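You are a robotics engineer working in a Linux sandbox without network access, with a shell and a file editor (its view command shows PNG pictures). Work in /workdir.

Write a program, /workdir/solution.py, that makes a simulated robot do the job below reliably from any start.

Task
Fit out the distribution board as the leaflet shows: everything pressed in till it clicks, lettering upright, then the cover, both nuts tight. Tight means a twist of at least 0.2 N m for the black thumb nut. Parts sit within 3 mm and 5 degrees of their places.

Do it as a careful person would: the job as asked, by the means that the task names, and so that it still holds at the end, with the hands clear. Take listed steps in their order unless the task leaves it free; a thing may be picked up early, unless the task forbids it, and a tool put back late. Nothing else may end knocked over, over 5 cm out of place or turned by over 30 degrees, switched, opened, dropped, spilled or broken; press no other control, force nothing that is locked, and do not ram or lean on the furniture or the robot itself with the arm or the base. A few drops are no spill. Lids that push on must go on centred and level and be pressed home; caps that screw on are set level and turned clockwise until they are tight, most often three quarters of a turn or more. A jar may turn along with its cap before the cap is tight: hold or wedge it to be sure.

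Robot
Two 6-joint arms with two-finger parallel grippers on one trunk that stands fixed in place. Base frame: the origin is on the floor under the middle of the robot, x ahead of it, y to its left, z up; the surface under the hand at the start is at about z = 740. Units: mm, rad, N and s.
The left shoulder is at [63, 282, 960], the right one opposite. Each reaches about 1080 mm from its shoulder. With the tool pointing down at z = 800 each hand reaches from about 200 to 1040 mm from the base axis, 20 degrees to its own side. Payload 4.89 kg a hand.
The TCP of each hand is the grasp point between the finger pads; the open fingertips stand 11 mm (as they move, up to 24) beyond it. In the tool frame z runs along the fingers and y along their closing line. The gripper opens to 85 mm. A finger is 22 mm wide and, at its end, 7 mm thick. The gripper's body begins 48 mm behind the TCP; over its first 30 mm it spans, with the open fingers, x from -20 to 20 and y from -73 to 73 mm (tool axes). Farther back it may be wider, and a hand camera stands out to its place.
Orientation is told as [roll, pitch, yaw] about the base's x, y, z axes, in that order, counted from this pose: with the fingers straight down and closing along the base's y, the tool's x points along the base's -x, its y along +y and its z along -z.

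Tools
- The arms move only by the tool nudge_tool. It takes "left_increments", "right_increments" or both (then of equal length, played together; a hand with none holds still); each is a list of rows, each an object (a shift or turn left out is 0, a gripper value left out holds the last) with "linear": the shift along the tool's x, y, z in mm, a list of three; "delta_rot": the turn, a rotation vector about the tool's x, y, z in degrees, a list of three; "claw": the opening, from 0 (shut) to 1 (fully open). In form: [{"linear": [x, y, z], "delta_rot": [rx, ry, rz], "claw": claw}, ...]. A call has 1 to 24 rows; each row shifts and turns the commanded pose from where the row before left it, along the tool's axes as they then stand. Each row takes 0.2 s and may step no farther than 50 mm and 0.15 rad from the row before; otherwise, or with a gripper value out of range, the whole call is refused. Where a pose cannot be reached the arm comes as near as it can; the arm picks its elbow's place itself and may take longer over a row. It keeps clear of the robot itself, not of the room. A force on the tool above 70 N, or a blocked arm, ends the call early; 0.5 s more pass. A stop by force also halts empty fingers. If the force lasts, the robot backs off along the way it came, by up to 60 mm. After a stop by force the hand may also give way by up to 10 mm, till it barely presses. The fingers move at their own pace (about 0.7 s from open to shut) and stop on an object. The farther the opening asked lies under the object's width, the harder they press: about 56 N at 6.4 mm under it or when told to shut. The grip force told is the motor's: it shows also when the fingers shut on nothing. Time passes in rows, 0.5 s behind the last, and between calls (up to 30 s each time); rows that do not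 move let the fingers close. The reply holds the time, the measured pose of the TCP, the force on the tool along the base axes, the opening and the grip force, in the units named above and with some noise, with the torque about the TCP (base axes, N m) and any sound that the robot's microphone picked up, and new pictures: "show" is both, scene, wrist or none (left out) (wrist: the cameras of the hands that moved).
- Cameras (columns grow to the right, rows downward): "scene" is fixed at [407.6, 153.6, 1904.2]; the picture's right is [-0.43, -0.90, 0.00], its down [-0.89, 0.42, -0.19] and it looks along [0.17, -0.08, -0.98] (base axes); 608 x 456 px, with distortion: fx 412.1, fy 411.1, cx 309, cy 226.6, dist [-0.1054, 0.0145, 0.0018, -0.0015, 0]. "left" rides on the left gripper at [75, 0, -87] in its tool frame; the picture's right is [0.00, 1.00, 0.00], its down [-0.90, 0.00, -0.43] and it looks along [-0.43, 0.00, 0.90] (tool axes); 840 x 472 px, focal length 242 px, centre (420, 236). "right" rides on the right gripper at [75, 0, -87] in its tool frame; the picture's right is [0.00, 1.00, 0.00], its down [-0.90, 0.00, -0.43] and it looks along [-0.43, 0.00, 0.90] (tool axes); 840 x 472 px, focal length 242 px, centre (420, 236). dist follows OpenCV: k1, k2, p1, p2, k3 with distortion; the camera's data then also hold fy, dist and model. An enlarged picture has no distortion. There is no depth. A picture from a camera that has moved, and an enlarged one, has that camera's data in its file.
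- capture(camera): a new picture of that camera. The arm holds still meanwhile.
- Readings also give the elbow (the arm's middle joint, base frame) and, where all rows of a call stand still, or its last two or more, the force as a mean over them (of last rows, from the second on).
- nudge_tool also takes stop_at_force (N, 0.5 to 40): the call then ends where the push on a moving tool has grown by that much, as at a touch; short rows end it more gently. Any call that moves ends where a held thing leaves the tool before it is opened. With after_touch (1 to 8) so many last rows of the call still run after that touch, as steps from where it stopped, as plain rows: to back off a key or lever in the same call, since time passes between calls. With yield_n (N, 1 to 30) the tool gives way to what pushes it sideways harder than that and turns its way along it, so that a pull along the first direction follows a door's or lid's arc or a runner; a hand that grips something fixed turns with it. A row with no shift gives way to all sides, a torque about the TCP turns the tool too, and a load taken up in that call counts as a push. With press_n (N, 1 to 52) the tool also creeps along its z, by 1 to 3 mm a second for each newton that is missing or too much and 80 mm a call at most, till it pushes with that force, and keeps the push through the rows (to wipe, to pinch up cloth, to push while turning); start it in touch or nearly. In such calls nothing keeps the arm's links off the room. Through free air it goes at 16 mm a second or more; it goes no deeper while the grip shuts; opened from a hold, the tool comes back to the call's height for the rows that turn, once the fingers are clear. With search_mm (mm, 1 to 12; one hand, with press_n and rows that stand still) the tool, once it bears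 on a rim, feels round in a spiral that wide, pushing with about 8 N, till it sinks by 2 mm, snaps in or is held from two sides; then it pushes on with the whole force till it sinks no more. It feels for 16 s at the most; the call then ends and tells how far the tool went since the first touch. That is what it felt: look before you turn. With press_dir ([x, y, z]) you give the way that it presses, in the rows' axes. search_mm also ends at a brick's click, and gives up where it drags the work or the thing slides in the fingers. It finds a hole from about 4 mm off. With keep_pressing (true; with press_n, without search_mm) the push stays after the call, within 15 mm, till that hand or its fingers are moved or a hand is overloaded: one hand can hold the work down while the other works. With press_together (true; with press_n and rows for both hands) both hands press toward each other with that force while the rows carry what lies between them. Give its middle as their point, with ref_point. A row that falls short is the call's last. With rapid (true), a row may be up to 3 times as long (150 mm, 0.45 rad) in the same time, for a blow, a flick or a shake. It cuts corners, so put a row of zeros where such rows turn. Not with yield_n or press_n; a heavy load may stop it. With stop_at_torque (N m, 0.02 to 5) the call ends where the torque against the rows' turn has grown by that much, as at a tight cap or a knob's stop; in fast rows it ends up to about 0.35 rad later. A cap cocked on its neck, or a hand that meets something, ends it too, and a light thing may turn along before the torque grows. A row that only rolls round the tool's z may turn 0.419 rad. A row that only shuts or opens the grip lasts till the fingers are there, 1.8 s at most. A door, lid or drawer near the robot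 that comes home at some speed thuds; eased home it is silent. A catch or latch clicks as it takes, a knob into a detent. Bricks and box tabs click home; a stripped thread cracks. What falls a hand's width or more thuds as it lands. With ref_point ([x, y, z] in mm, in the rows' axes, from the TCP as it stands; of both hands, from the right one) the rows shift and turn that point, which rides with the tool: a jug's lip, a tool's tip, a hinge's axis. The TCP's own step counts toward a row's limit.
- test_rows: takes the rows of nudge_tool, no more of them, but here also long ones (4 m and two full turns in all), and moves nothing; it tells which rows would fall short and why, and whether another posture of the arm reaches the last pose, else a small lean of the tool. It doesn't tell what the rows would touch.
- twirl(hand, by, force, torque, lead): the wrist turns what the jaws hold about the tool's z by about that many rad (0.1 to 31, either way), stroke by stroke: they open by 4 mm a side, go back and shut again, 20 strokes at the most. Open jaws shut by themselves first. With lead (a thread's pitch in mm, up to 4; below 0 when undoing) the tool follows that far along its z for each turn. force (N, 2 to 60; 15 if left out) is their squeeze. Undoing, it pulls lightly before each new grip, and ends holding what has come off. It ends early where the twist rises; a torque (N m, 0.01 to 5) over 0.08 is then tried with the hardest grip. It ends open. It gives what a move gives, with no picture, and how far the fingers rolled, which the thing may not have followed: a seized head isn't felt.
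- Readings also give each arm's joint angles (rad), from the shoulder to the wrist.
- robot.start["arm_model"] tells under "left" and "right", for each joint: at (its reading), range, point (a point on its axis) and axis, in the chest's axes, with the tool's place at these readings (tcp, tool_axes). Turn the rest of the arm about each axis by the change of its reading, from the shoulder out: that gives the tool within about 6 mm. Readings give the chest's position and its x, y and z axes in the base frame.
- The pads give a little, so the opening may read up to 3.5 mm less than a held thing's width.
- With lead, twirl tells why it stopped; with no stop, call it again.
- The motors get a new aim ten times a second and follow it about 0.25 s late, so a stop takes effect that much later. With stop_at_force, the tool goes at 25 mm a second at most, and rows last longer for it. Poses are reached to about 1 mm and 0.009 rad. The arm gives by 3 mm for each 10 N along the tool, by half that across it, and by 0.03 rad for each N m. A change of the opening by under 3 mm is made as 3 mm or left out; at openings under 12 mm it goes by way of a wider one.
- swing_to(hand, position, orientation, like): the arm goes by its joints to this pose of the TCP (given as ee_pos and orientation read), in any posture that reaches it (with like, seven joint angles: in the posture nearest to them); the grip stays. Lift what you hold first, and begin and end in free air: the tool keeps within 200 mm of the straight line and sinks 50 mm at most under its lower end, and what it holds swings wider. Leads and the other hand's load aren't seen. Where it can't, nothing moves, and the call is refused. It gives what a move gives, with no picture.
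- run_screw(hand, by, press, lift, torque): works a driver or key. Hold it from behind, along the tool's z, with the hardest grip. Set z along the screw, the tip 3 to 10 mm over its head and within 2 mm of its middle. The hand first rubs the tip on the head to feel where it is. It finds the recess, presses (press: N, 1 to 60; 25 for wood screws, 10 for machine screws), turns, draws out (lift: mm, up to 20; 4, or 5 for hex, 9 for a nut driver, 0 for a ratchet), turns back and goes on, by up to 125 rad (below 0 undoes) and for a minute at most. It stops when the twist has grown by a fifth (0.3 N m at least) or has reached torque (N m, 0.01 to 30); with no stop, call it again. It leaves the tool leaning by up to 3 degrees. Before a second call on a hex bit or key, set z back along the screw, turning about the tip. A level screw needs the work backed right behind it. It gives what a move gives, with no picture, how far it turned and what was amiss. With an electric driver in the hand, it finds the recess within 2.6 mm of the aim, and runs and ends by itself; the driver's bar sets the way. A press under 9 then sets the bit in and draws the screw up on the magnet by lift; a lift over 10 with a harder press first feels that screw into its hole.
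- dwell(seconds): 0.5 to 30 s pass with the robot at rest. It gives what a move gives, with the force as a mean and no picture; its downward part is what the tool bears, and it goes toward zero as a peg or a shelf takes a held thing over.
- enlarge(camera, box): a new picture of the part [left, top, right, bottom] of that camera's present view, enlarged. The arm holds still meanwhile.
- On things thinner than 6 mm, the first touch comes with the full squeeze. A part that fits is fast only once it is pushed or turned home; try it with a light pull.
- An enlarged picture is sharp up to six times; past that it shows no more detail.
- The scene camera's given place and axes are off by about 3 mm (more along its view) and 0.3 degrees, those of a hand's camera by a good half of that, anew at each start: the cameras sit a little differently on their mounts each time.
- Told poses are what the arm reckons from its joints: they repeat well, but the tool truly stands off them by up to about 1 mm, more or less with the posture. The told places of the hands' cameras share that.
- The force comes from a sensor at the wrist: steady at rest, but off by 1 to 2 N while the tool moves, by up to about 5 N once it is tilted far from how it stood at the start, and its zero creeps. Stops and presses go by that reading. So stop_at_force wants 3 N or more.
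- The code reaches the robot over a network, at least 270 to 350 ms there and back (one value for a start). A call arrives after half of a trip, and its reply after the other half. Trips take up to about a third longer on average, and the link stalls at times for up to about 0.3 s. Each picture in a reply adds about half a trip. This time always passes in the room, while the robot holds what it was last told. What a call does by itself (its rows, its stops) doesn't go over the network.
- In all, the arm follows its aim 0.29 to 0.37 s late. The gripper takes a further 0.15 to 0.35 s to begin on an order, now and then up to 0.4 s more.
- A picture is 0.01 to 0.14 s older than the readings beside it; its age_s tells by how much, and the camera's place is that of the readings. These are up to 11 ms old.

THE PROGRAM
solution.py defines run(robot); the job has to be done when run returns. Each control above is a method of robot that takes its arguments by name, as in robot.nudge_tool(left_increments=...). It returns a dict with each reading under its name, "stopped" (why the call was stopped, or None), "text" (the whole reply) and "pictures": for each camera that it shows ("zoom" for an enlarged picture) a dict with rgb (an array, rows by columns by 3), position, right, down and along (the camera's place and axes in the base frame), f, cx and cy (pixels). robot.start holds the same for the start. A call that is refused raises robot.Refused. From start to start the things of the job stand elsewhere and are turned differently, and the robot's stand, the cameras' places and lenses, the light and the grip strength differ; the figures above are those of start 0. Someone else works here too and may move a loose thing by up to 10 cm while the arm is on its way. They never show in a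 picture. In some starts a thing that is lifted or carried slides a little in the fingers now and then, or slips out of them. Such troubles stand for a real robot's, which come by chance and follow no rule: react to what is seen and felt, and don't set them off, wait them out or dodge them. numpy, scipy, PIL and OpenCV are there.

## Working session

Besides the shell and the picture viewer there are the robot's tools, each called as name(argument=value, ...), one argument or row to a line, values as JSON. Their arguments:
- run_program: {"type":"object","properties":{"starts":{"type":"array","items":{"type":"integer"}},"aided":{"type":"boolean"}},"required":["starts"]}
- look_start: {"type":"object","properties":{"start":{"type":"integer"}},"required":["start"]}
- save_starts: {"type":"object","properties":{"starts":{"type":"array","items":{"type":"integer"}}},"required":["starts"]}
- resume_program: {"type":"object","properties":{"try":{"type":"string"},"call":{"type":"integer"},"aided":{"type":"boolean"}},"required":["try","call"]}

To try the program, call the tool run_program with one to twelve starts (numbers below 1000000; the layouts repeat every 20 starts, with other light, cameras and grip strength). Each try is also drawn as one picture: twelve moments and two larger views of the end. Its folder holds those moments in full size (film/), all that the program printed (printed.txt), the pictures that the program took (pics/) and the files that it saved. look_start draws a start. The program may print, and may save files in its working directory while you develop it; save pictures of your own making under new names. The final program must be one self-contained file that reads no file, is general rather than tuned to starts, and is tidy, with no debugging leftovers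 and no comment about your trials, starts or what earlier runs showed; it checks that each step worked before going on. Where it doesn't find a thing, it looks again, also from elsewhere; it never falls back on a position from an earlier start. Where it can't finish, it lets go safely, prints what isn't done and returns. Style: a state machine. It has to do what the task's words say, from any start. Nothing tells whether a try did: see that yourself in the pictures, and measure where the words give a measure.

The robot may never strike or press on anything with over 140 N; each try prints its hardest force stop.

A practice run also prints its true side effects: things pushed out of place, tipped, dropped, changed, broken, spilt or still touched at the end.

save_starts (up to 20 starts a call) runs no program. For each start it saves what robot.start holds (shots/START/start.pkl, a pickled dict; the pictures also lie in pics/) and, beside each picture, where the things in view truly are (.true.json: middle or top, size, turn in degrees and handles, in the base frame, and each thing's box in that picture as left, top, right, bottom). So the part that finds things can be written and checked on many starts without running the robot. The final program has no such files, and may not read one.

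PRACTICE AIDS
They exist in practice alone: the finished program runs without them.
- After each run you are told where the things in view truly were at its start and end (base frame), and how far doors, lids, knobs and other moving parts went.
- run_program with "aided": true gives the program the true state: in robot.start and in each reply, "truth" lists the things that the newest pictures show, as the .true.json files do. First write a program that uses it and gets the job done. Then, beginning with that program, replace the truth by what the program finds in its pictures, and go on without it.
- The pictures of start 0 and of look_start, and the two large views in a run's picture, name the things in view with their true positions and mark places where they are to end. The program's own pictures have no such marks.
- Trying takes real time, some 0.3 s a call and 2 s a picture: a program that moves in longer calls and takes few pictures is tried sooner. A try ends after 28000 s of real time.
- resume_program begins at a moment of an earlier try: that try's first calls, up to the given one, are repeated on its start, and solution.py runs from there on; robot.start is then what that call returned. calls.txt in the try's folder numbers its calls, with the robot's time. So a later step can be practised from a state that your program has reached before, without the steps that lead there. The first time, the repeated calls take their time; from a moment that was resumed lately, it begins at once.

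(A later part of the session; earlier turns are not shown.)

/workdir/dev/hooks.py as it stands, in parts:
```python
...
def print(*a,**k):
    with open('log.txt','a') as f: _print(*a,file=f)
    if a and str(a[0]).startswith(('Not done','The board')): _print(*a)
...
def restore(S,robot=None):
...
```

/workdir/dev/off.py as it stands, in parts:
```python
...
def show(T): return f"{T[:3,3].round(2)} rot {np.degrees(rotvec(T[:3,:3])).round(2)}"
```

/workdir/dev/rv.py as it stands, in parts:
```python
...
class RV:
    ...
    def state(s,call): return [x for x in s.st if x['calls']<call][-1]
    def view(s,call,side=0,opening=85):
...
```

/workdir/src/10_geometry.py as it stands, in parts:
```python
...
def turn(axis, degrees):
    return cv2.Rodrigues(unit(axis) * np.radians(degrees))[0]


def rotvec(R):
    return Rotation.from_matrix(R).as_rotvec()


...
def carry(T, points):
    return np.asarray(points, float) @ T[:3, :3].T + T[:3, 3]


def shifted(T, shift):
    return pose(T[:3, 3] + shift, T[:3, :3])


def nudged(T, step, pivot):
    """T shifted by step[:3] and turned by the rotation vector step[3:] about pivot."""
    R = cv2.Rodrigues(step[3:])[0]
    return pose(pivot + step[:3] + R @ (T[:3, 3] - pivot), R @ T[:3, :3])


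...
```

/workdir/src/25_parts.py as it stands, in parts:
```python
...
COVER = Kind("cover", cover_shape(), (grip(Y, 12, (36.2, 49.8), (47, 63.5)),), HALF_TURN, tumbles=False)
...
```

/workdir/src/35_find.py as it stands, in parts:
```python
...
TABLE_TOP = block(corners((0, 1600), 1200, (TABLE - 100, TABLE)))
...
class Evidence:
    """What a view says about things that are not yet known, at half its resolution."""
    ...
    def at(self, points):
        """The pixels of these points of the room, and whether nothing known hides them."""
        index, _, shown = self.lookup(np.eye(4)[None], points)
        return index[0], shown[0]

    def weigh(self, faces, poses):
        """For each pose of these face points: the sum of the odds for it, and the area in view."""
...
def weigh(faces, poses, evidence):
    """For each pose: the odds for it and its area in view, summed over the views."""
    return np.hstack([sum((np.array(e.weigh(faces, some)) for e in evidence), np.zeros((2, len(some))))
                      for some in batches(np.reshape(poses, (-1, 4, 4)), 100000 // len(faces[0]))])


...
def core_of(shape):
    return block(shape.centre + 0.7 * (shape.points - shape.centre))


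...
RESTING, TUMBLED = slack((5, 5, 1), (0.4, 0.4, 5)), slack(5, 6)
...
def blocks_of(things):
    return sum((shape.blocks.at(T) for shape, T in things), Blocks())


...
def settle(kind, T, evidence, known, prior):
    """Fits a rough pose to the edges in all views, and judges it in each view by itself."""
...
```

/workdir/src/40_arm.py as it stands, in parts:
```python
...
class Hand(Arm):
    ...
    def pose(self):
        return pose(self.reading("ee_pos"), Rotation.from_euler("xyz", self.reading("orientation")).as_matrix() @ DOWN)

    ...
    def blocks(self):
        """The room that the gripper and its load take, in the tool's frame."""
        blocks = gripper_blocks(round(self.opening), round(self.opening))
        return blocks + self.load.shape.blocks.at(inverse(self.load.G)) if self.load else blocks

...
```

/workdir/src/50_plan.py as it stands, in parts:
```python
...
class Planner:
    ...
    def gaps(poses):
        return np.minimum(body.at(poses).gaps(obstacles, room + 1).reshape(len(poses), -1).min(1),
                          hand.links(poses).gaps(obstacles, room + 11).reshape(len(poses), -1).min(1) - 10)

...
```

```bash
cd /workdir; cat src/25_parts*; cat dev/off.py dev/hooks.py dev/x_drop.py
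```

```text
# --------------------------------------------------------------------- parts
# A part's frame, as it sits in the board: x along the rail, y to the back, z up from its underside.

def module_body(half, top):
    """A rail module's white body: two feet, the rail's groove between them, and a yellow tab in front."""
    solids = [box(half, 41, (5, top), WHITE), end_patch(5.1, -41, (1, 4.65), YELLOW)]
    foot = np.array(corners(half - 1.5, (19.2, 41), [0]) + corners(half, (17.7, 41), (1.5, 5)))
    for s in (-1, 1):
        solids.append(Solid(foot * (1, s, 1), WHITE))
        solids += [end_patch((x - 4.6, x + 4.6), s * 41, (16, 28), BLACK) for x in ((0,) if half < 10 else (-9, 9))]
    return solids


def switch_shape(half, colour, toggle, screws, slots):
    return Shape(module_body(half, 44)
                 + [box(half, 22.45, (43, 66), colour, 0.9), box(half - 3, (-16, -8), (65, 73), toggle, 0.9),
                    patch(half - 1.5, (7.55, 18.7), 66, WHITE)]
                 + [spot(x, y, 44, 4.25, GREY) for x, y in screws]
                 + [patch((x - 3.6, x + 3.6), (-34, -30), 44, BLACK) for x in slots])


def base_shape():
    prong = np.array(corners(8.8, (22.6, 41), (22, 42.7)) + corners(8.8, (23.9, 41), [44]))
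    return Shape(module_body(8.8, 22) + [Solid(prong * (1, s, 1), WHITE) for s in (-1, 1)]
                 + [spot(0, y, 44, 4.25, GREY) for y in (-32, 32)])


def cartridge_shape():
    return Shape([box(8.6, 22.45, (0, 44), ORANGE), patch(7.1, (7.35, 16.35), 44, WHITE),
                  patch(4, (-12, -4), 44, GREEN)])


def bar_shape(colour):
    solids = [Solid(corners(34, 7, [0]) + corners(35, 8, (1, 18)), colour), box(32.7, 4.05, (18, 26), METAL)]
    for x in (-27.15, -9.05, 9.05, 27.15):
        solids.append(drum(x, 0, (26, 27.7), 2.85, METAL, 10))
        solids += [printed([(a, s * 4.05, b) for a, b, _ in ring(x, 21.5, 0, 2.27, 10)], s * Y, BLACK) for s in (-1, 1)]
    return Shape(solids)


def busbar_shape():
    return Shape([box(43.1, 8.05, (8.85, 20), BLACK), box(18.1, (-26, -8), (0, 20), BLACK),
                  patch(40.1, 1.55, 20, METAL)]
                 + [box((x - 2.6, x + 2.6), 1, (0, 8.85), METAL) for x in range(-36, 37, 18)])


def walls(x, y, z, thickness, centre=(0, 0)):
    low, high = np.array(centre) - (x, y), np.array(centre) + (x, y)
    return [box(*ranges, z, WHITE) for ranges in (
        ((low[0], high[0]), (low[1], low[1] + thickness)), ((low[0], high[0]), (high[1] - thickness, high[1])),
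        ((low[0], low[0] + thickness), (low[1], high[1])), ((high[0] - thickness, high[0]), (low[1], high[1])))]


STUDS = ((-97, -66), (97, -66))


def cover_shape():
    lid = [box(x, y, (44.5, 47), WHITE) for x, y in (
        (115, (23.25, 93)), (115, (-93, -23.25)), ((-115, -81.6), 93), ((81.6, 115), 93))]
    return Shape(walls(115, 93, (0, 47), 2.5) + lid + [spot(x, y, 47, 4, BLACK) for x, y in STUDS]
                 + [box(29.7, (36.2, 49.8), (45, 65), GREY, 1.5), patch(39.9, (63, 80.8), 47, YELLOW)])


def nut_shape():
    """A ribbed drum on a collar, with a brass ring at each end."""
    ribs = np.array(corners(13, 0.55, (4.15, 15.55)) + corners(11.8, 2, (4.15, 15.55)))
    solids = [drum(0, 0, (4.15, 16), 11.95, BLACK, 24), drum(0, 0, (0, 4.15), 9.15, BLACK)]
    solids += [Solid(ribs @ turn(Z, a), BLACK) for a in range(15, 180, 30)]
    for z, normal in ((0, -Z), (16, Z)):
        solids += [printed(ring(0, 0, z, 4.77), normal, METAL), printed(ring(0, 0, z, 3.23) + 0.05 * normal, normal, BLACK)]
    return Shape(solids)


def board_shape():
    solids = [box(133, 109, (0, 8), SLATE), box(115, 93, (8, 12), WHITE), patch(55, (-108, -97.8), 8, WHITE)]
    solids += walls(115, 93, (8, 28), 3.5) + walls(111.3, 89.7, (27, 31), 2.3)
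    for s, colour, (x, y) in zip((-1, 1), (BLUE, GREEN), STUDS):
        solids += [box(sorted((s * 81.5, s * 89)), 20, (12, 36), BLACK),
                   box(81.5, sorted((s * 12.5, s * 17.5)), (18.5, 19.5), METAL),
                   patch((s * 45 - 9.9, s * 45 + 9.9), (45.2, 55), 12, colour),
                   drum(x, y, (12, 72.5), 8.1, WHITE), drum(x, y, (72.5, 85.5), 3, METAL)]
        solids += walls(38.55, 11.6, (12, 18), 2.25, (s * 45, 68))
    return Shape(solids)


SHEET = pose((0, -96, 5), turn(X, 60))


def leaflet_shape():
    stand = [(x, y, z) for x in (-204, 204) for y, z in ((-88, 0), (96, 0), (52, 243))]
    shape = Shape([Solid(carry(SHEET, corners(210, (0, 297), (-1, 0))), WHITE), Solid(stand, WHITE)])
    shape.blocks = (block(carry(SHEET, corners(210, (0, 297), (-25, 0))), SHEET[:3, :3])
                    + block(corners(204, (-40, 96), (0, 100))) + block(corners(204, (10, 80), (100, 190))))
    return shape


def grip(closing, x, y, z):
    """The stretch of a part that may lie between the pads: a box whose y axis is the closing line."""
    return block(corners(x, y, z), aligning(Y, closing))


@dataclass(eq=False)
class Kind:
    """A kind of thing. It is fitted by one of its first `fitting_grips` grips.

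    twins are turns about the shape's centre that leave its outline about the same, and mark is the point,
    normal and colour of a print that tells them apart. guises are turns that only its edges tell apart,
    and alike are turns that leave it just the same."""
    name: str
    shape: Shape
    grips: tuple = ()
    twins: tuple = ()
    mark: tuple = None
    guises: tuple = ()
    alike: tuple = ()
    fitting_grips: int = 1
    tumbles: bool = True

    @cached_property
    def weight_centre(self):
        blocks = self.shape.blocks
        return np.average(blocks.poses[:, :3, 3], axis=0, weights=blocks.halves.prod(1))

    @cached_property
    def rests(self):
        """The poses in which it stands on a level top at z = 0: upright first, then the steadiest."""
        points, rests = self.shape.points, []
        for plane in Solid(points, NOTHING).planes if self.tumbles else ():
            R = aligning(plane[:3], -Z)
            turned, centre = points @ R.T, R @ self.weight_centre
            low = turned[:, 2].min()
            rim = ConvexHull(turned[turned[:, 2] < low + 0.3, :2]).equations
            steadiness = -(rim[:, :2] @ centre[:2] + rim[:, 2]).max() / (centre[2] - low)
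            if steadiness > 0.12 and plane[2] > -0.99:
                rests.append((steadiness, pose(-low * Z, R)))
        kept = [np.eye(4)]
        for _, rest in sorted(rests, key=lambda r: -r[0]):
            if all(angle(rest[2, :3], other[2, :3]) > 10 for other in kept):
                kept.append(rest)
        return kept

    def variants(self, T, turns=None):
        centre = self.shape.centre
        return [T] + [T @ pose(centre - R @ centre, R) for R in (self.twins if turns is None else turns)]

    def rest_near(self, T):
        """The rest that is nearest to the way in which it lies at T."""
        return max(self.rests, key=lambda rest: rest[2, :3] @ T[2, :3])


HALF_TURN = (turn(Z, 180),)
SQUARE = tuple(turn(X, a) @ turn(Z, b) for a in (0, 90, 180, 270) for b in (0, 180))[1:]
ROUND = tuple(turn(Z, a) for a in range(30, 360, 30))
TERMINALS = [(-9, 32), (9, 32), (-9, -32), (9, -32)]
ENDS = ((-41, -22.6), (22.6, 41))


def bar_kind(name, colour):
    grips = (grip(X, 35, 8, (1, 18)), grip(Y, 20, 8, (1, 18)), grip(Z, 30, 4, (0, 27.7)))
    return Kind(name, bar_shape(colour), grips, alike=HALF_TURN)


def switch_kind(name, half, *looks):
    grips = (grip(Y, half, 22.45, (44, 66)), grip(X, half, 22.45, (18, 62)), *(grip(Z, half, y, (0, 44)) for y in ENDS))
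    return Kind(name, switch_shape(half, *looks), grips, HALF_TURN)


BOARD = Kind("board", board_shape(), twins=HALF_TURN, tumbles=False)
LEAFLET = Kind("leaflet", leaflet_shape(), tumbles=False)
CARTON = Kind("carton", Shape([box(55, 35, (0, 48), WHITE)]), tumbles=False)
NEUTRAL_BAR = bar_kind("neutral bar", BLUE)
EARTH_BAR = bar_kind("earth bar", GREEN)
MAIN_SWITCH = switch_kind("main switch", 17.8, BLACK, RED, TERMINALS, [])
TRIP = switch_kind("earth leakage trip", 17.8, GREY, BLACK, TERMINALS[:3], [9])
BREAKERS = {colour: switch_kind(f"{name} breaker", 8.8, colour, BLACK, [(0, 32)], [0])
            for name, colour in (("green", GREEN), ("red", RED), ("blue", BLUE), ("yellow", YELLOW))}
SURGE_BASE = Kind("surge base", base_shape(),
                  (grip(X, 8.8, 17, (7, 22)), *(grip(Y, 8.8, y, (22, 43)) for y in ENDS), grip(Z, 8.8, 17, (5, 22))),
                  HALF_TURN, ((0, -41, 2.8), -Y, YELLOW))
CARTRIDGE = Kind("surge cartridge", cartridge_shape(), tuple(grip(way, 8.6, 22.45, (0, 44)) for way in (Y, X, Z)),
                 SQUARE, ((0, -8, 44), Z, GREEN))
BUSBAR = Kind("comb busbar", busbar_shape(), (grip(X, 18.1, (-26, -8), (0, 20)), grip(Y, 18.1, (-26, 8.05), (9, 20))))
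COVER = Kind("cover", cover_shape(), (grip(Y, 12, (36.2, 49.8), (47, 63.5)),), HALF_TURN, tumbles=False)
NUT = Kind("thumb nut", nut_shape(), tuple(grip(Y, 7, 12.7, (4, 16)).at(pose(R=turn(Z, a))) for a in range(0, 180, 30)),
           guises=tuple(turn(X, a) @ turn(Z, b) for a in (0, 180) for b in (0, 10, -10))[1:], alike=ROUND, fitting_grips=6)
# offline access to a run's job state
from devlib import *
import builtins
loadsrc(globals(),99)
_src=open('/workdir/dev/hooks.py').read()
_KINDS={k.name:k for k in BIG_THINGS+PARTS+DARK_PARTS};_calls=[0];_J=[None]
exec(_src[_src.index('def restore'):])
_r=open('/workdir/dev/rv.py').read(); exec(_r[_r.index('def rundir'):])
def show(T): return f"{T[:3,3].round(2)} rot {np.degrees(rotvec(T[:3,:3])).round(2)}"


# ---- development hooks (not part of the final program)
import time as _time, traceback as _tb, pickle as _pk
np.set_printoptions(suppress=True, precision=2, linewidth=200)
_print=print
def print(*a,**k):
    with open('log.txt','a') as f: _print(*a,file=f)
    if a and str(a[0]).startswith(('Not done','The board')): _print(*a)
def show(T): return f"{T[:3,3].round(2)} rot {np.degrees(rotvec(T[:3,:3])).round(2)}"
_J=[None]; _n=[0]; _t0=_time.time(); _calls=[0]; _pics=[0]
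def _dump(self,name):
    L=self.room.loose; m=self.move
    return dict(state=name,board=self.room.board,mat=self.room.mat,fitted=[(_kind_of(sh).name,s) for sh,s in self.room.fitted],
      loose=[(t.kind.name,t.T,t.lost,t.sure) for t in L],cal=[h.mount_error for h in self.hands],calls=_calls[0],
      thing=L.index(self.thing) if self.thing in L else None, seat=self.seat,
      order=[s.kind.name for s in self.steps] if self.steps else None,
      move=m and dict(m.__dict__,hand=self.hands.index(m.hand)), loads=[h.load and (h.load.G,h.load.width) for h in self.hands],
      hands=[(h.base,h.whole.camera,h.whole.f,h.whole.middle,h.whole.size,h.clicks) for h in self.hands],readings={k:v for k,v in self.hands[0].readings.items() if k not in('pictures','arm_model','truth')},
      counters={k:v for k,v in self.__dict__.items() if isinstance(v,(int,float))})
_KINDS={k.name:k for k in BIG_THINGS+PARTS+DARK_PARTS}
def _kind_of(sh): return next(k for k in _KINDS.values() if k.shape is sh)
def _wrap_state(name):
    f=getattr(Job,name)
    def g(self,*a):
        _J[0]=self
        try: _pk.dump(_dump(self,name),open('states.pkl','ab'))
        except Exception as e: print('dump failed',e)
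        print(f"== {name} [{self.thing.kind.name if self.thing else ''}] t={self.hands[0].readings['time']:.0f} call={_calls[0]} real={_time.time()-_t0:.0f}",flush=True)
        try: r=f(self,*a)
        except Exception as e:
            print('!! EXC',type(e).__name__,e,[f'{x.name}:{x.lineno}' for x in _tb.extract_tb(e.__traceback__) if x.name!='g'],flush=True); raise
        if name=='plan' and self.move:
            m=self.move;a=self.grasp_pose();b=m.target@m.G
            print(f"   move {self.thing.kind.name} at {self.thing.centre.round()} {m.hand.side} w{m.width:.0f}/{m.opening:.0f} tilt {angle(a[:3,2],-Z):.0f}>{angle(b[:3,2],-Z):.0f} twist {m.twist} cost {m.cost:.1f} tip {carry(m.G,tip(m.width)*Z).round(1)} to {'seat' if m.fitting else m.target[:2,3].round()}")
        if name in('survey','seek'): print('   ',[(t.kind.name,None if t.T is None else t.centre.round().astype(int).tolist(),round(float(t.T[2,2]),1) if t.T is not None else '') for t in self.room.loose if name=='survey' or t is self.thing],'LOST',[t.kind.name for t in self.room.loose if t.lost])
        if name=='read_leaflet' and self.steps: print('   ',[s.kind.name for s in self.steps[6:10]])
        if name=='finish': print('   peak MB',__import__('resource').getrusage(0).ru_maxrss//1024)
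        return r
    g.__name__=name
    setattr(Job,name,g)
for _s in 'survey read_leaflet choose seek identify plan approach shove grasp set_down put_aside bring insert lift_out press push thread screw screw_on verify after_drop back_off finish check'.split():
    if hasattr(Job,_s): _wrap_state(_s)
_note=Hand.note
def _note2(self,reply):
    _calls[0]+=1
    extra=[l for l in reply['text'].split('\n') if l and not l.startswith(('left_','right_','chest','time','left joints','right joints'))]
    if 'zoom' in (reply.get('pictures') or {}): _pics[0]+=1
    elif extra or _tb.extract_stack()[-3].name=='push': print('   >',_calls[0],self.side,np.array(reply[self.side+'_ee_pos']),'F',np.array(reply[self.side+'_contact_force']),'M',np.array(reply[self.side+'_ft_torque']),'w',reply[self.side+'_opening'],[e.replace('the force on the tool changed by as much as was asked; the commanded pose now lies on the row\'s line, as far along as the tool got','touch')[:420] for e in extra])
    return _note(self,reply)
Hand.note=_note2
_pic=Hand.picture
def _pic2(self,frame):
    v=_pic(self,frame);v.call=_calls[0]
    _pk.dump(dict(call=_calls[0],side=self.side,camera=v.camera,pose=self.pose,opening=self.opening,G=self.load and self.load.G),open('views.pkl','ab'));return v
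Hand.picture=_pic2
_fit=fit
def fit(shape,T,views,prior,windows=(3.0,1.5,0.8),others=()):
    r=_fit(shape,T,views,prior,windows,others)
    caller=_tb.extract_stack()[-2].name
    if caller=='see_load' and windows==(4,2): return r
    return _logfit(caller,r,shape,T,views,windows,others)
_refit=refit
def refit(kind,T,views,prior,windows,others):
    return _logfit([f.name for f in _tb.extract_stack()[:-1] if f.name[0]!='<'][-1],_refit(kind,T,views,prior,windows,others),kind.shape,T,views,windows,others)
def _logfit(caller,r,shape,T,views,windows,others):
    if caller in('refind','see_load','see_seat','verify','read_leaflet') or (caller=='review' and r.quality<0.45 and r.count>40):
        T0=_J[0].move.hand.held_pose if caller=='see_load' else T
        print(f"   fit {caller} pic{_calls[0]} r{shape.radius:.0f} q {r.quality:.2f} n {r.count} moved {show(inverse(T0)@r.T)}")
        v=views[0];im=getattr(v,'_im',None)
        if im is None: im=v._im=v.rgb[:,:,::-1].copy()
        l=outline(v,shape,r.T,others)
        if len(l.points):
            for p,s in zip(l.place(r.T)[1],l.strong): cv2.circle(im,(int(p[0]*16),int(p[1]*16)),14,((0,0,255) if caller=='see_load' and len(windows)==3 and windows[0]==1.5 else (255,0,255)) if s else (0,255,255),-1,cv2.LINE_AA,4)
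        cv2.imwrite(f'fit{_calls[0]:04d}.jpg',im,[1,85])
    return r
_height=Job.height;_lasth=[None]
def _h2(self):
    r=_height(self)
    if r<24 and r!=_lasth[0]: print('   height',show(inverse(self.room.board@self.seat)@self.move.hand.held_pose),'F',self.move.hand.reading('contact_force'))
    _lasth[0]=r;return r
Job.height=_h2
_cal=Hand.calibrate
def _c2(self):
    r=_cal(self);print('   calibrate',r,show(self.mount_error));return r
Hand.calibrate=_c2
_grip=Hand.grip
def _g2(self,o):
    _grip(self,o)
    if o==0: print('   gripped',self.opening,self.reading('grasp_force'),self.reading('contact_force'))
Hand.grip=_g2
_ms=mark_shows
def mark_shows(*a):
    r=_ms(*a)
    if r is not None: print('   mark',r)
    return r
def restore(S,robot=None):
    job=Job.__new__(Job);job.robot=robot;readings=dict(S['readings'])
    if robot: readings.update({k:v for k,v in robot.start.items() if k!='pictures'})
    job.hands=[]
    for i,side in enumerate(('left','right')):
        h=Hand.__new__(Hand);h.side,h.sign=side,1-2*i;h.robot,h.readings=robot,readings
        h.base,cam,f,mid,size,h.clicks=S['hands'][i]
        h.whole=View(dict(rgb=np.zeros((size[1],size[0],3),np.uint8),f=f,cx=mid[0]+.5,cy=mid[1]+.5),cam);h.mount_error=S['cal'][i];h.load=None;job.hands.append(h)
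    room=job.room=Room();room.board,room.mat=S['board'],S['mat']
    for n,seat in S['fitted']:
        t=Thing(_KINDS[n]);room.loose.append(t);room.note_fitted(t,seat)
    room.loose=[Thing(_KINDS[n],T,lost,sure) for n,T,lost,sure in S['loose']]
    job.thing=None if S['thing'] is None else room.loose[S['thing']];job.seat=S['seat'];job.reason=None
    job.move=S['move'] and Move(**dict(S['move'],hand=job.hands[S['move']['hand']]))
    for h,l in zip(job.hands,S['loads']):
        if l: h.load=Load(job.thing.kind.shape,*l)
    names=[n for n,_ in S['fitted']]+S['order']
    job.steps=leaflet_steps([next(c for c,k in BREAKERS.items() if k.name==n) for n in names[6:10]])[len(S['fitted']):]
    job.tight=job.let_go_in_seat=False;job.__dict__.update(S['counters']);_calls[0]=S['calls'];_J[0]=job
    return job

# ---- development test: lets parts go over the board, to practise the recovery
_bring=Job.bring;_asked=set();_rng=[None]
def _bring2(self):
    if _rng[0] is None: _rng[0]=np.random.default_rng(int(self.robot.start['pictures']['left']['rgb'].sum()))
    rng,key,hand=_rng[0],len(self.steps),self.move.hand
    if key not in _asked:
        _asked.add(key)
        if rng.random()<(0.6 if key<=4 else 0.22):
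            high,(aside,_)=self.way_down();goal=self.over_seat(aside,high)
            back=0 if rng.random()<0.25 else rng.uniform(15,130)
            d=unit((hand.pose[:3,3]-goal[:3,3])*(1,1,0))
            self.travel(hand,shifted(goal,back*d+(25 if back else 0)*Z))
            print(f'== testdrop [{self.thing.kind.name}] t=0 call={_calls[0]} real=0 back {back:.0f} at',show(inverse(self.room.board)@hand.held_pose))
            hand.grip(min(hand.opening+8,OPEN));hand.send([{}]*2)
            raise Dropped
    return _bring(self)
_bring2.__name__='bring';Job.bring=_bring2
```

```bash
cd /workdir; cat src/30_view*; cat dev/rv.py; cat dev/devlib.py
```

```text
# ------------------------------------------------------------------ pictures

class View:
    """A picture with its camera. hidden lists (shape, pose) of things that may stand in the way."""

    def __init__(self, picture, camera, hidden=()):
        self.rgb = picture["rgb"]
        self.camera, self.eye = camera, camera[:3, 3]
        self.f, self.middle = picture["f"], np.array([picture["cx"], picture["cy"]]) - 0.5
        self.size = np.array(self.rgb.shape[1::-1])
        self.hidden = list(hidden)
        self.blurs = {}

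    def project(self, points):
        local = (points - self.eye) @ self.camera[:3, :3]
        return self.middle + self.f * local[..., :2] / np.maximum(local[..., 2:], 1.0)

    def rays(self, pixels):
        local = np.column_stack([(pixels - self.middle) / self.f, np.ones(len(pixels))])
        return unit(local @ self.camera[:3, :3].T)

    def holds(self, pixels, margin=0):
        return ((pixels >= margin) & (pixels <= self.size - 1 - margin)).all(-1)

    def scale(self, point):
        """Pixels a millimetre at this point."""
        return self.f / max((point - self.eye) @ self.camera[:3, 2], 1.0)

    def sample(self, pixels, sigma):
        """The colours at these pixels, blurred by sigma."""
        if sigma not in self.blurs:
            self.blurs[sigma] = cv2.GaussianBlur(self.rgb.astype(np.uint16) * 256, (0, 0), sigma)
        flat = pixels.reshape(len(pixels), -1, 2).astype(np.float32)
        colours = cv2.remap(self.blurs[sigma], flat, None, cv2.INTER_LINEAR, borderMode=cv2.BORDER_REPLICATE)
        return colours.reshape(*pixels.shape[:-1], 3) / np.float32(256)

    def cast(self, things, pixels):
        rays = self.rays(pixels)
        reach, colour, normal = np.full(len(rays), np.inf), np.full(len(rays), NOTHING), np.zeros((len(rays), 3))
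        for shape, T in things:
            r, c, n = shape.cast(T, self.eye, rays)
            first = r < reach
            reach[first], colour[first], normal[first] = r[first], c[first], n[first]
        return reach, colour, normal


def camera_of(picture):
    axes = np.column_stack([picture["right"], picture["down"], picture["along"]])
    return pose(picture["position"], Rotation.from_matrix(axes).as_matrix())


@dataclass
class Outline:
    """The points of a shape's edges that one view should show."""
    view: View
    index: np.ndarray
    points: np.ndarray
    dirs: np.ndarray
    strong: np.ndarray
    sides: np.ndarray

    def place(self, T):
        """The points in the room, in the picture, and the edges' normals in the picture."""
        points = carry(T, self.points)
        pixels = self.view.project(points)
        along = unit(self.view.project(points + 0.1 * self.dirs @ T[:3, :3].T) - pixels)
        return points, pixels, along[:, ::-1] * (1, -1)


def outline(view, shape, T, others=()):
    index = np.nonzero(view.holds(view.project(carry(T, shape.edges[0])), 4))[0]
    found = Outline(view, index, shape.edges[0][index], shape.edges[1][index], None, None)
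    points, pixels, normals = found.place(T)
    reach = np.linalg.norm(points - view.eye, axis=1)
    pixel = 1 / view.scale(carry(T, shape.centre))
    aside = normals * max(0.4, 0.15 / pixel)
    (r0, c0, n0), (r1, c1, n1) = (view.cast([(shape, T)], pixels + s * aside) for s in (-1, 1))
    slack = 1.0 + 2 * pixel
    nearest = np.minimum(r0, r1)
    step = np.maximum(r0, r1) > nearest + slack + 1.0
    strong = c0 != c1
    keep = (np.abs(nearest - reach) < slack) & (strong | step | ((n0 * n1).sum(1) < 0.5))
    keep &= np.linalg.norm(np.cross(found.dirs @ T[:3, :3].T, unit(points - view.eye)), axis=1) > 0.25
    blockers = view.hidden + list(others)
    for side in (-1, 1):
        if blockers and keep.any():
            keep[keep] = view.cast(blockers, (pixels + side * 2.5 * normals)[keep])[0] > reach[keep] - 1.0
    return Outline(view, index[keep], found.points[keep], found.dirs[keep], strong[keep],
                   np.column_stack([c0, c1])[keep])


def find_edges(line, T, window):
    """Searches window mm to both sides of each point: the offsets (px) of the edges and their weights."""
    view = line.view
    points, pixels, normals = line.place(T)
    reach = max(window * view.scale(points.mean(0)), 2.0)
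    pace = max(0.5, reach / 10)
    steps = np.arange(-np.ceil(reach / pace) - 2, np.ceil(reach / pace) + 3) * pace
    sigma = 0.8 if pace < 1.2 else 1.5 if pace < 2.5 else 3.0
    grid = pixels[:, None] + steps[None, :, None] * normals[:, None]
    along = normals[:, None, ::-1] * (1, -1) * 2 * sigma
    profile = sum(view.sample(grid + k * along, sigma) for k in (-1, 0, 1)) / 3
    slope = np.linalg.norm(profile[:, 2:] - profile[:, :-2], axis=2) / (2 * pace) * max(sigma, pace)
    steps = steps[1:-1]
    peak = (slope[:, 1:-1] >= slope[:, :-2]) & (slope[:, 1:-1] > slope[:, 2:])
    merit = np.sqrt(slope[:, 1:-1]) * np.exp(-0.5 * (steps[1:-1] / reach) ** 2) * peak
    best, rows = merit.argmax(1) + 1, np.arange(len(pixels))
    a, b, c = slope[rows, best - 1], slope[rows, best], slope[rows, best + 1]
    offset = steps[best] + pace * np.clip(0.5 * (a - c) / np.minimum(a - 2 * b + c, -1e-6), -0.5, 0.5)
    weight = np.clip((b - 2.0) / 6.0, 0, 1) * peak.any(1) * np.where(line.strong, 1.0, 0.5)
    return offset, weight


def edge_slopes(view, points, normals, pivot):
    """How the edge points move across their edges (px) with a shift and a turn about pivot."""
    R = view.camera[:3, :3]
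    local = (points - view.eye) @ R
    depth = local[:, 2:]
    across = np.column_stack([normals, -(normals * local[:, :2] / depth).sum(1)]) * view.f / depth @ R.T
    return np.hstack([across, np.cross(points - pivot, across)])


def slack(shift, degrees, R=np.eye(3)):
    """How firmly a pose is known: spreads of the shifts and turns along the axes R, as an information matrix."""
    spread = np.concatenate([np.broadcast_to(shift, 3), np.radians(np.broadcast_to(degrees, 3))])
    axes = np.kron(np.eye(2), R)
    return axes @ np.diag(spread ** -2.0) @ axes.T


@dataclass
class Fit:
    T: np.ndarray
    quality: float
    count: int
    spread: np.ndarray = None

    def support(self):
        """The quality, less what a few edge points could show by chance."""
        return self.quality - 1.5 / np.sqrt(self.count + 1)


def fit(shape, T, views, prior, windows=(3.0, 1.5, 0.8), others=()):
    """Moves the pose T until the shape's edges lie on those in the views."""
    pivot, moved = carry(T, shape.centre), np.zeros(6)
    hessian, lines = prior, []
    for window in windows:
        lines = [line for line in (outline(v, shape, T, others) for v in views) if len(line.points) > 5]
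        if not lines:
            return Fit(T, 0.0, 0)
        for _ in range(2):
            rows = []
            for line in lines:
                offset, weight = find_edges(line, T, window)
                points, _, normals = line.place(T)
                noise = np.hypot(0.35, 0.25 * window * line.view.scale(pivot))
                rows.append(np.column_stack([edge_slopes(line.view, points, normals, pivot + moved[:3]) / noise,
                                             offset / noise, weight]))
            rows = np.vstack(rows)
            J, offset, weight = rows[:, :6], rows[:, 6], rows[:, 7]
            step = np.zeros(6)
            for width in (3.0, 2.0, 1.5, 1.0, 1.0):
                w = 0.25 * weight / (1 + ((offset - J @ step) / width) ** 2) ** 2
                hessian = J.T * w @ J + prior
                step = np.linalg.solve(hessian, J.T @ (w * offset) - prior @ moved)
            T = nudged(T, step, pivot + moved[:3])
            moved += step
    good = total = 0
    for line in lines:
        offset, weight = find_edges(line, T, 1.0)
        near = np.abs(offset) < np.hypot(0.8, 0.4 * line.view.scale(pivot))
        good += (np.where(line.strong, 1.0, 0.3) * near * (weight > 0.15)).sum()
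        total += np.where(line.strong, 1.0, 0.3).sum()
    return Fit(T, good / total, int(total), np.sqrt(np.diag(np.linalg.inv(hessian))))

from devlib import *
loadsrc(globals(),55)
def rundir(run): return glob.glob(f'/workdir/runs/{run}*')[0]
def states(run):
    out=[];f=open(rundir(run)+'/states.pkl','rb')
    while True:
        try: out.append(pickle.load(f))
        except EOFError: return out
class RV:
    def __init__(s,run):
        d=rundir(run); s.d=d
        s.files=sorted(glob.glob(d+'/pics/*zoom.png'),key=lambda f:int(os.path.basename(f).split('_')[0]))
        calls=[l.split() for l in open(d+'/calls.txt')]
        s.calls=[int(c[0]) for c in calls if c[3]=='enlarge']
        s.st=states(run)
        s.meta={}
        if os.path.exists(d+'/views.pkl'):
            f=open(d+'/views.pkl','rb')
            while True:
                try: m=pickle.load(f); s.meta[m['call']]=m
                except EOFError: break
            s.calls=sorted(s.meta)
    def state(s,call): return [x for x in s.st if x['calls']<call][-1]
    def view(s,call,side=0,opening=85):
        p=loadpic(s.files[s.calls.index(call)+len(s.files)-len(s.calls)])
        if call in s.meta:
            m=s.meta[call]; v=View(p,m['camera'],[(gripper_shape(round(m['opening'])),m['pose'])]); v.tool=m['pose']; v.meta=m; return v
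        cam=camera_of(p); st=loadpic(s.d+f'/pics/000_{["left","right"][side]}.png')
        S=pickle.load(open('/workdir/shots/0/start.pkl','rb'));sd=['left','right'][side]
        mount=inverse(pose(S[sd+'_ee_pos'],Rotation.from_euler('xyz',S[sd+'_orientation']).as_matrix()@DOWN))@camera_of(S['pictures'][sd])
        tool=cam@inverse(mount)
        v=View(p,cam@s.st[-1]['cal'][side],[(gripper_shape(round(opening)),tool)]); v.tool=tool; return v
import glob,json,os,pickle,sys,time
import cv2,numpy as np
def loadsrc(g,upto=99):
    for f in sorted(glob.glob('/workdir/src/[0-9]*.py')):
        if int(os.path.basename(f)[:2])<=upto: exec(compile(open(f).read(),f,'exec'),g)
def loadpic(f):
    p=json.load(open(f[:-4]+'.json')); p={k:(np.array(v) if isinstance(v,list) else v) for k,v in p.items()}
    p['rgb']=cv2.imread(f)[:,:,::-1].copy(); p['file']=f; return p
def zooms(d): return [loadpic(f) for f in sorted(glob.glob(d+'/pics/*zoom.png'))]
def truth(i):
    seen={}
    for c in ['scene','left','right']:
        for t in json.load(open(f'/workdir/shots/{i}/pics/000_{c}.true.json'))['things']:
            seen[(t['name'],tuple(t['centre']))]=t
    return list(seen.values())
def draw(g,view,things,im=None,k=1,col=(255,0,255)):
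    if im is None: im=cv2.resize(view.rgb[:,:,::-1],None,fx=k,fy=k,interpolation=cv2.INTER_CUBIC)
    for j,(sh,T) in enumerate(things):
        l=g['outline'](view,sh,T,[t for i,t in enumerate(things) if i!=j])
        if len(l.points)==0: continue
        for p,s in zip(l.place(T)[1],l.strong):
            q=((p+0.5)*k-0.5)*16
            cv2.circle(im,(int(q[0]),int(q[1])),16,col if s else (0,255,255),-1,cv2.LINE_AA,4)
    return im
def montage(ims,cols,out,sc=1):
    if sc!=1: ims=[cv2.resize(i,None,fx=sc,fy=sc,interpolation=cv2.INTER_AREA) for i in ims]
    h=max(i.shape[0] for i in ims);w=max(i.shape[1] for i in ims)
    M=np.zeros((-(-len(ims)//cols)*h,cols*w,3),np.uint8)
    for k,i in enumerate(ims): M[k//cols*h:k//cols*h+i.shape[0],k%cols*w:k%cols*w+i.shape[1]]=i
    cv2.imwrite(out,M)
np.set_printoptions(suppress=True,precision=2,linewidth=170)
```

```bash
cd /workdir; cat src/10_geo* src/20_shapes*
```

```text
import itertools
from dataclasses import dataclass, replace
from functools import cached_property, lru_cache

import cv2
import numpy as np
from scipy.spatial import ConvexHull
from scipy.spatial.transform import Rotation

# ------------------------------------------------------------------ geometry

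X, Y, Z = np.eye(3)


def unit(v):
    v = np.asarray(v, float)
    return v / np.maximum(np.linalg.norm(v, axis=-1, keepdims=True), 1e-12)


def batches(items, size):
    return [items[first:first + size] for first in range(0, len(items), size)]


def turn(axis, degrees):
    return cv2.Rodrigues(unit(axis) * np.radians(degrees))[0]


def rotvec(R):
    return Rotation.from_matrix(R).as_rotvec()


def pose(position=(0, 0, 0), R=np.eye(3)):
    T = np.eye(4)
    T[:3, :3], T[:3, 3] = R, position
    return T


def inverse(T):
    return pose(-T[:3, :3].T @ T[:3, 3], T[:3, :3].T)


def carry(T, points):
    return np.asarray(points, float) @ T[:3, :3].T + T[:3, 3]


def shifted(T, shift):
    return pose(T[:3, 3] + shift, T[:3, :3])


def nudged(T, step, pivot):
    """T shifted by step[:3] and turned by the rotation vector step[3:] about pivot."""
    R = cv2.Rodrigues(step[3:])[0]
    return pose(pivot + step[:3] + R @ (T[:3, 3] - pivot), R @ T[:3, :3])


def apart(A, B):
    """Distance (mm) and angle (degrees) between two poses."""
    return np.linalg.norm(A[:3, 3] - B[:3, 3]), np.degrees(np.linalg.norm(rotvec(A[:3, :3].T @ B[:3, :3])))


def angle(a, b):
    return np.degrees(np.arccos(np.clip(unit(a) @ unit(b), -1, 1)))


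def aligning(a, b):
    """The shortest rotation that takes direction a to direction b."""
    axis = np.cross(a, b)
    if np.linalg.norm(axis) < 1e-9:
        axis = np.cross(a, X if abs(unit(a)[0]) < 0.9 else Y)
    return turn(axis, angle(a, b))


def heading(R):
    return np.degrees(np.arctan2(R[1, 0], R[0, 0]))


class Blocks:
    """Boxes that stand for a body when room is checked: their poses and half sizes."""

    def __init__(self, poses=(), halves=()):
        self.poses, self.halves = np.reshape(poses, (-1, 4, 4)), np.reshape(halves, (-1, 3))

    def __add__(self, other):
        return Blocks(np.vstack([self.poses, other.poses]), np.vstack([self.halves, other.halves]))

    def at(self, T):
        """The boxes carried to one pose, or to each of several."""
        T = np.reshape(T, (-1, 1, 4, 4))
        return Blocks(T @ self.poses, np.tile(self.halves, (len(T), 1)))

    def gaps(self, other, most=30.0):
        """For each box: its gap to the nearest of the other's, below zero where they overlap."""
        size = 1 + 20000 // (len(other.poses) + 1)
        if len(self.poses) > size:
            return np.hstack([Blocks(*some).gaps(other, most)
                              for some in zip(batches(self.poses, size), batches(self.halves, size))])
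        gaps = np.full(len(self.poses), most)
        spread = [(np.abs(b.poses[:, :3, :3]) * b.halves[:, None]).sum(2) for b in (self, other)]
        near = np.ones((len(self.poses), len(other.poses)), bool)
        for k in range(3):
            between = np.abs(self.poses[:, k, 3:] - other.poses[:, k, 3]) - spread[1][:, k]
            near &= between < spread[0][:, k:k + 1] + most
        i, j = np.nonzero(near)
        A, B = self.poses[i, :3, :3].swapaxes(1, 2), other.poses[j, :3, :3].swapaxes(1, 2)
        axes = np.hstack([A, B, unit(np.cross(A[:, :, None], B[:, None]) + 1e-9 * Z).reshape(-1, 9, 3)])
        sides = np.hstack([A * self.halves[i, :, None], B * other.halves[j, :, None]])
        offset = self.poses[i, :3, 3:] - other.poses[j, :3, 3:]
        np.minimum.at(gaps, i, (np.abs(axes @ offset)[..., 0] - np.abs(axes @ sides.swapaxes(1, 2)).sum(2)).max(1))
        return gaps


def block(points, R=np.eye(3)):
    """The box with the axes R round these points."""
    local = np.array(points, float) @ R
    return Blocks(pose(R @ (local.min(0) + local.max(0)) / 2, R), np.ptp(local, axis=0) / 2)

# -------------------------------------------------------------------- shapes

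MAT, WHITE, GREY, BLACK, SLATE, BLUE, GREEN, RED, YELLOW, ORANGE, METAL = range(11)
NOTHING = -1


class Solid:
    """A convex body of one colour. A print is a thin one that lies on another's face."""

    def __init__(self, points, colour, is_print=False):
        self.points, self.colour, self.is_print = np.array(points, float), colour, is_print
        planes = ConvexHull(self.points).equations
        _, first = np.unique(planes.round(4) + 0.0, axis=0, return_index=True)
        self.planes = planes[first]
        on = np.abs(self.points @ self.planes[:, :3].T + self.planes[:, 3]) < 1e-3
        self.faces = [np.nonzero(column)[0] for column in on.T]
        shared = on.astype(int) @ on.T
        self.edges = [(a, b) for a, b in zip(*np.nonzero(np.triu(shared, 1) >= 2))
                      if not is_print or max(a, b) < len(points) // 2]

    def block(self):
        ways = [np.eye(3)] + [aligning(Z, plane[:3]) for plane in self.planes]
        return min((block(self.points, R) for R in ways), key=lambda b: round(b.halves.prod()))


def span(v):
    return (-v, v) if np.isscalar(v) else v


def corners(x, y, z):
    return list(itertools.product(span(x), span(y), span(z)))


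def box(x, y, z, colour, bevel=0.0):
    """x, y and z are ranges, or half sizes about zero."""
    points = np.array(corners(x, y, z), float)
    if bevel:
        inward = np.sign(points.mean(0) - points) * bevel
        points = np.vstack([points + inward * (1 - axis) for axis in np.eye(3)])
    return Solid(points, colour)


def ring(x, y, z, radius, sides=16):
    a = np.arange(sides) * 2 * np.pi / sides
    return [(x + radius * c, y + radius * s, z) for c, s in zip(np.cos(a), np.sin(a))]


def drum(x, y, z, radius, colour, sides=16):
    return Solid(ring(x, y, z[0], radius, sides) + ring(x, y, z[1], radius, sides), colour)


def printed(outline, normal, colour):
    outline = np.array(outline, float)
    return Solid(np.vstack([outline + 0.1 * normal, outline - 0.1 * normal]), colour, True)


def patch(x, y, z, colour):
    return printed(corners(x, y, [z]), Z, colour)


def spot(x, y, z, radius, colour):
    return printed(ring(x, y, z, radius), Z, colour)


def end_patch(x, y, z, colour):
    return printed(corners(x, [y], z), Y * np.sign(y), colour)


class Shape:
    """Solids in one frame, with points along their edges and over their faces."""

    def __init__(self, solids):
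        self.solids = solids
        self.planes = np.vstack([s.planes for s in solids])
        self.starts = np.cumsum([0] + [len(s.planes) for s in solids[:-1]])
        self.colours = np.array([s.colour for s in solids] + [NOTHING])
        self.points = np.vstack([s.points for s in solids])
        self.low, self.high = self.points.min(0), self.points.max(0)
        self.centre = (self.low + self.high) / 2
        self.radius = np.linalg.norm(self.points - self.centre, axis=1).max()

    @cached_property
    def blocks(self):
        return sum((s.block() for s in self.solids if not s.is_print), Blocks())

    def depth_inside(self, points):
        """For each point: how far it lies inside one of the solids."""
        return np.hstack([-np.maximum.reduceat(some @ self.planes[:, :3].T + self.planes[:, 3], self.starts, axis=1).min(1)
                          for some in batches(points, 1000)])

    @cached_property
    def edges(self):
        """Points on the edges, and the edges' directions there."""
        step = np.clip(self.radius / 22, 1.0, 6.0)
        points, dirs = [], []
        for s in self.solids:
            for a, b in s.edges:
                line = s.points[b] - s.points[a]
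                n = max(1, round(np.linalg.norm(line) / step))
                points.append(s.points[a] + np.outer((np.arange(n) + 0.5) / n, line))
                dirs.append(np.tile(unit(line), (n, 1)))
        points, dirs = np.vstack(points), np.vstack(dirs)
        keep = self.depth_inside(points) < 0.15
        return points[keep], dirs[keep]

    @cached_property
    def faces(self):
        """Points on the faces, with the normal, colour and area of each."""
        step = self.radius / 6
        rows = []
        for s in self.solids:
            for plane, face in zip(s.planes, s.faces):
                n, rim = plane[:3], s.points[face]
                axes = aligning(Z, n)[:, :2]
                flat = (rim - rim.mean(0)) @ axes
                low, size = flat.min(0), np.ptp(flat, axis=0)
                if size.min() < 2.2:
                    continue
                counts = np.maximum(1, np.round(size / step)).astype(int)
                for cell in np.ndindex(*counts):
                    p = rim.mean(0) + axes @ (low + (np.array(cell) + 0.5) / counts * size)
                    if (s.planes[:, :3] @ p + s.planes[:, 3]).max() < 1e-3:
                        rows.append([*p, *n, s.colour, np.prod(size / counts)])
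        rows = np.array(rows)
        rows = rows[self.depth_inside(rows[:, :3] + 0.03 * rows[:, 3:6]) < 0]
        return rows[:, :3], rows[:, 3:6], rows[:, 6].astype(int), rows[:, 7]

    def cast(self, T, eye, rays):
        """Where rays from eye first meet the shape at pose T: distance, colour and normal."""
        eye, rays = carry(inverse(T), eye), rays @ T[:3, :3]
        reach = np.full(len(rays), np.inf)
        solid, normal = np.full(len(rays), -1), np.zeros((len(rays), 3))
        close = np.nonzero(np.linalg.norm(np.cross(rays, self.centre - eye), axis=1) < self.radius)[0]
        for near in batches(close, 1 + 2000000 // len(self.planes)):
            slope = (rays[near] @ self.planes[:, :3].T).astype(np.float32)
            slope[np.abs(slope) < 1e-9] = 1e-9
            t = -(self.planes[:, :3] @ eye + self.planes[:, 3]).astype(np.float32) / slope
            entering = np.where(slope < 0, t, -np.inf)
            enter = np.maximum.reduceat(entering, self.starts, axis=1)
            leave = np.minimum.reduceat(np.where(slope > 0, t, np.inf), self.starts, axis=1)
            enter[(enter > leave) | (enter < 0)] = np.inf
            reach[near] = enter.min(1)
            solid[near] = np.where(np.isfinite(reach[near]), enter.argmin(1), -1)
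            normal[near] = self.planes[(entering == reach[near, None]).argmax(1), :3]
        return reach, self.colours[solid], normal @ T[:3, :3].T
```

```bash
cd /workdir/dev; export OMP_NUM_THREADS=1 OPENBLAS_NUM_THREADS=1; cat > t.py <<'E'
exec(open('off.py').read())
for run,calls,c,yaw in (('014_start27',(659,661),(586,-191,814),-93),('014_start28',(622,626),(601,8,811),-94),('014_start31',(695,697),(684,-137,814),-89)):
    rv=RV(run); S=rv.state(calls[0]); job=restore(S)
    print(run,S['state'],[x for x in rv.calls if calls[0]-3<=x<calls[0]+25])
    thing=job.thing; print(thing.kind.name,thing.lost,show(thing.T),thing.centre, 'board',show(job.room.board))
    views=[rv.view(k) for k in calls]
    known=job.room.known()
    ev=[Evidence(v,known) for v in views]
    T=pose(R=turn(Z,yaw)); T=shifted(T,np.array(c)-carry(T,COVER.shape.centre))
    print('odds true-ish',weigh(COVER.shape.faces,T,ev).ravel())
    for tilt in ((0,0),(10,0),(-10,0),(0,10),(0,-10),(18,0),(-18,0),(0,18),(0,-18)):
        T0=nudged(T,np.radians([0,0,0,*tilt,0]),np.array(c,float))
        f=settle(COVER,T0,ev,known,TUMBLED)
        print(tilt,round(f.quality,2),f.count,carry(f.T,COVER.shape.centre).round(),np.degrees(rotvec(f.T[:3,:3]@T[:3,:3].T)).round(1),weigh(COVER.shape.faces,f.T,ev).ravel().round(),'overlap',-COVER.shape.blocks.at(f.T).gaps(blocks_of(known)).min().round(1),'core',core_of(COVER.shape).at(f.T).gaps(TABLE_TOP+blocks_of(known),60))
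E
python3 t.py
```

```text
014_start27 seek [659, 661, 663, 665, 668, 670, 672, 674, 677, 679, 681, 683]
cover True [ 592.45 -145.26  868.95] rot [  0.12  -0.06 -89.67] [ 592.38 -145.28  901.45] board [605.67 -89.94 740.57] rot [  0.18  -0.04 -89.95]
odds true-ish [  9799.95 249934.94]
(0, 0) 0.95 843 [ 586. -191.  815.] [22.6 -1.4 -0.2] [129506. 256376.] overlap 0.0 core [-25]
(10, 0) 0.95 843 [ 586. -191.  815.] [22.6 -1.4 -0.2] [129525. 256380.] overlap 0.0 core [-25]
(-10, 0) 0.95 843 [ 586. -191.  815.] [22.6 -1.4 -0.2] [129527. 256379.] overlap 0.0 core [-25]
(0, 10) 0.95 843 [ 586. -191.  815.] [22.6 -1.4 -0.2] [129505. 256379.] overlap 0.0 core [-25]
(0, -10) 0.95 843 [ 586. -191.  815.] [22.6 -1.4 -0.2] [129508. 256377.] overlap 0.0 core [-25]
(18, 0) 0.95 843 [ 586. -191.  815.] [22.6 -1.4 -0.2] [129505. 256378.] overlap 0.0 core [-25]
(-18, 0) 0.95 843 [ 586. -191.  815.] [22.6 -1.4 -0.2] [129508. 256376.] overlap 0.0 core [-25]
(0, 18) 0.95 843 [ 586. -191.  815.] [22.6 -1.4 -0.2] [129504. 256379.] overlap 0.0 core [-25]
(0, -18) 0.95 843 [ 586. -191.  815.] [22.6 -1.4 -0.2] [129526. 256377.] overlap 0.0 core [-25]
014_start28 seek [622, 626, 629, 631, 633, 635, 637, 639, 643, 645]
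cover True [605.92  11.19 842.72] rot [  0.47  -0.16 -90.13] [605.69  11.08 875.22] board [605.74  10.08 740.04] rot [  0.04  -0.33 -90.07]
odds true-ish [ 65373.39 233355.86]
(0, 0) 0.95 1013 [602.   8. 810.] [0.5 3.6 0.1] [ 68616. 227918.] overlap 0.9 core [-35]
(10, 0) 0.95 1013 [602.   8. 810.] [0.5 3.6 0.1] [ 68700. 227925.] overlap 0.9 core [-35]
(-10, 0) 0.95 1012 [602.   8. 810.] [0.5 3.6 0.1] [ 68369. 227926.] overlap 0.9 core [-35]
(0, 10) 0.96 1012 [602.   8. 810.] [0.5 3.6 0.1] [ 68597. 227894.] overlap 0.9 core [-35]
(0, -10) 0.95 1013 [602.   8. 810.] [0.5 3.6 0.1] [ 68494. 227917.] overlap 0.9 core [-35]
(18, 0) 0.95 1013 [602.   8. 810.] [0.5 3.6 0.1] [ 68499. 227934.] overlap 0.9 core [-35]
(-18, 0) 0.95 1013 [602.   8. 810.] [0.5 3.6 0.1] [ 68604. 227913.] overlap 0.9 core [-35]
(0, 18) 0.95 1013 [602.   8. 810.] [0.5 3.6 0.1] [ 68576. 227908.] overlap 0.9 core [-35]
(0, -18) 0.95 1013 [602.   8. 810.] [0.5 3.6 0.1] [ 68507. 227928.] overlap 0.9 core [-35]
014_start31 seek [695, 697, 699, 701, 704, 706, 708, 710, 713, 715, 717, 719]
cover True [ 666.22 -132.82  868.14] rot [ -0.12  -0.39 -90.1 ] [ 666.12 -132.63  900.63] board [704.35 -39.45 740.17] rot [ -0.17   0.07 -90.02]
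odds true-ish [-14352.16 259476.42]
(0, 0) 0.97 964 [ 683. -137.  815.] [22.5  0.3 -0. ] [147776. 266577.] overlap -0.3 core [-26]
(10, 0) 0.97 964 [ 683. -137.  815.] [22.5  0.3 -0. ] [147863. 266571.] overlap -0.3 core [-26]
(-10, 0) 0.97 964 [ 683. -137.  815.] [22.5  0.3 -0. ] [147785. 266585.] overlap -0.3 core [-26]
(0, 10) 0.97 964 [ 683. -137.  815.] [22.5  0.3 -0. ] [147773. 266576.] overlap -0.3 core [-26]
(0, -10) 0.97 964 [ 683. -137.  815.] [22.5  0.3 -0. ] [147781. 266584.] overlap -0.3 core [-26]
(18, 0) 0.97 964 [ 683. -137.  815.] [22.5  0.3 -0. ] [147858. 266566.] overlap -0.3 core [-26]
(-18, 0) 0.24 804 [ 683. -135.  813.] [-18.8  -1.6   0.9] [-49717. 231925.] overlap 24.6 core [-33]
(0, 18) 0.97 964 [ 683. -137.  815.] [22.5  0.3 -0. ] [147769. 266572.] overlap -0.3 core [-26]
(0, -18) 0.97 964 [ 683. -137.  815.] [22.5  0.3 -0. ] [147036. 266588.] overlap -0.3 core [-26]
```

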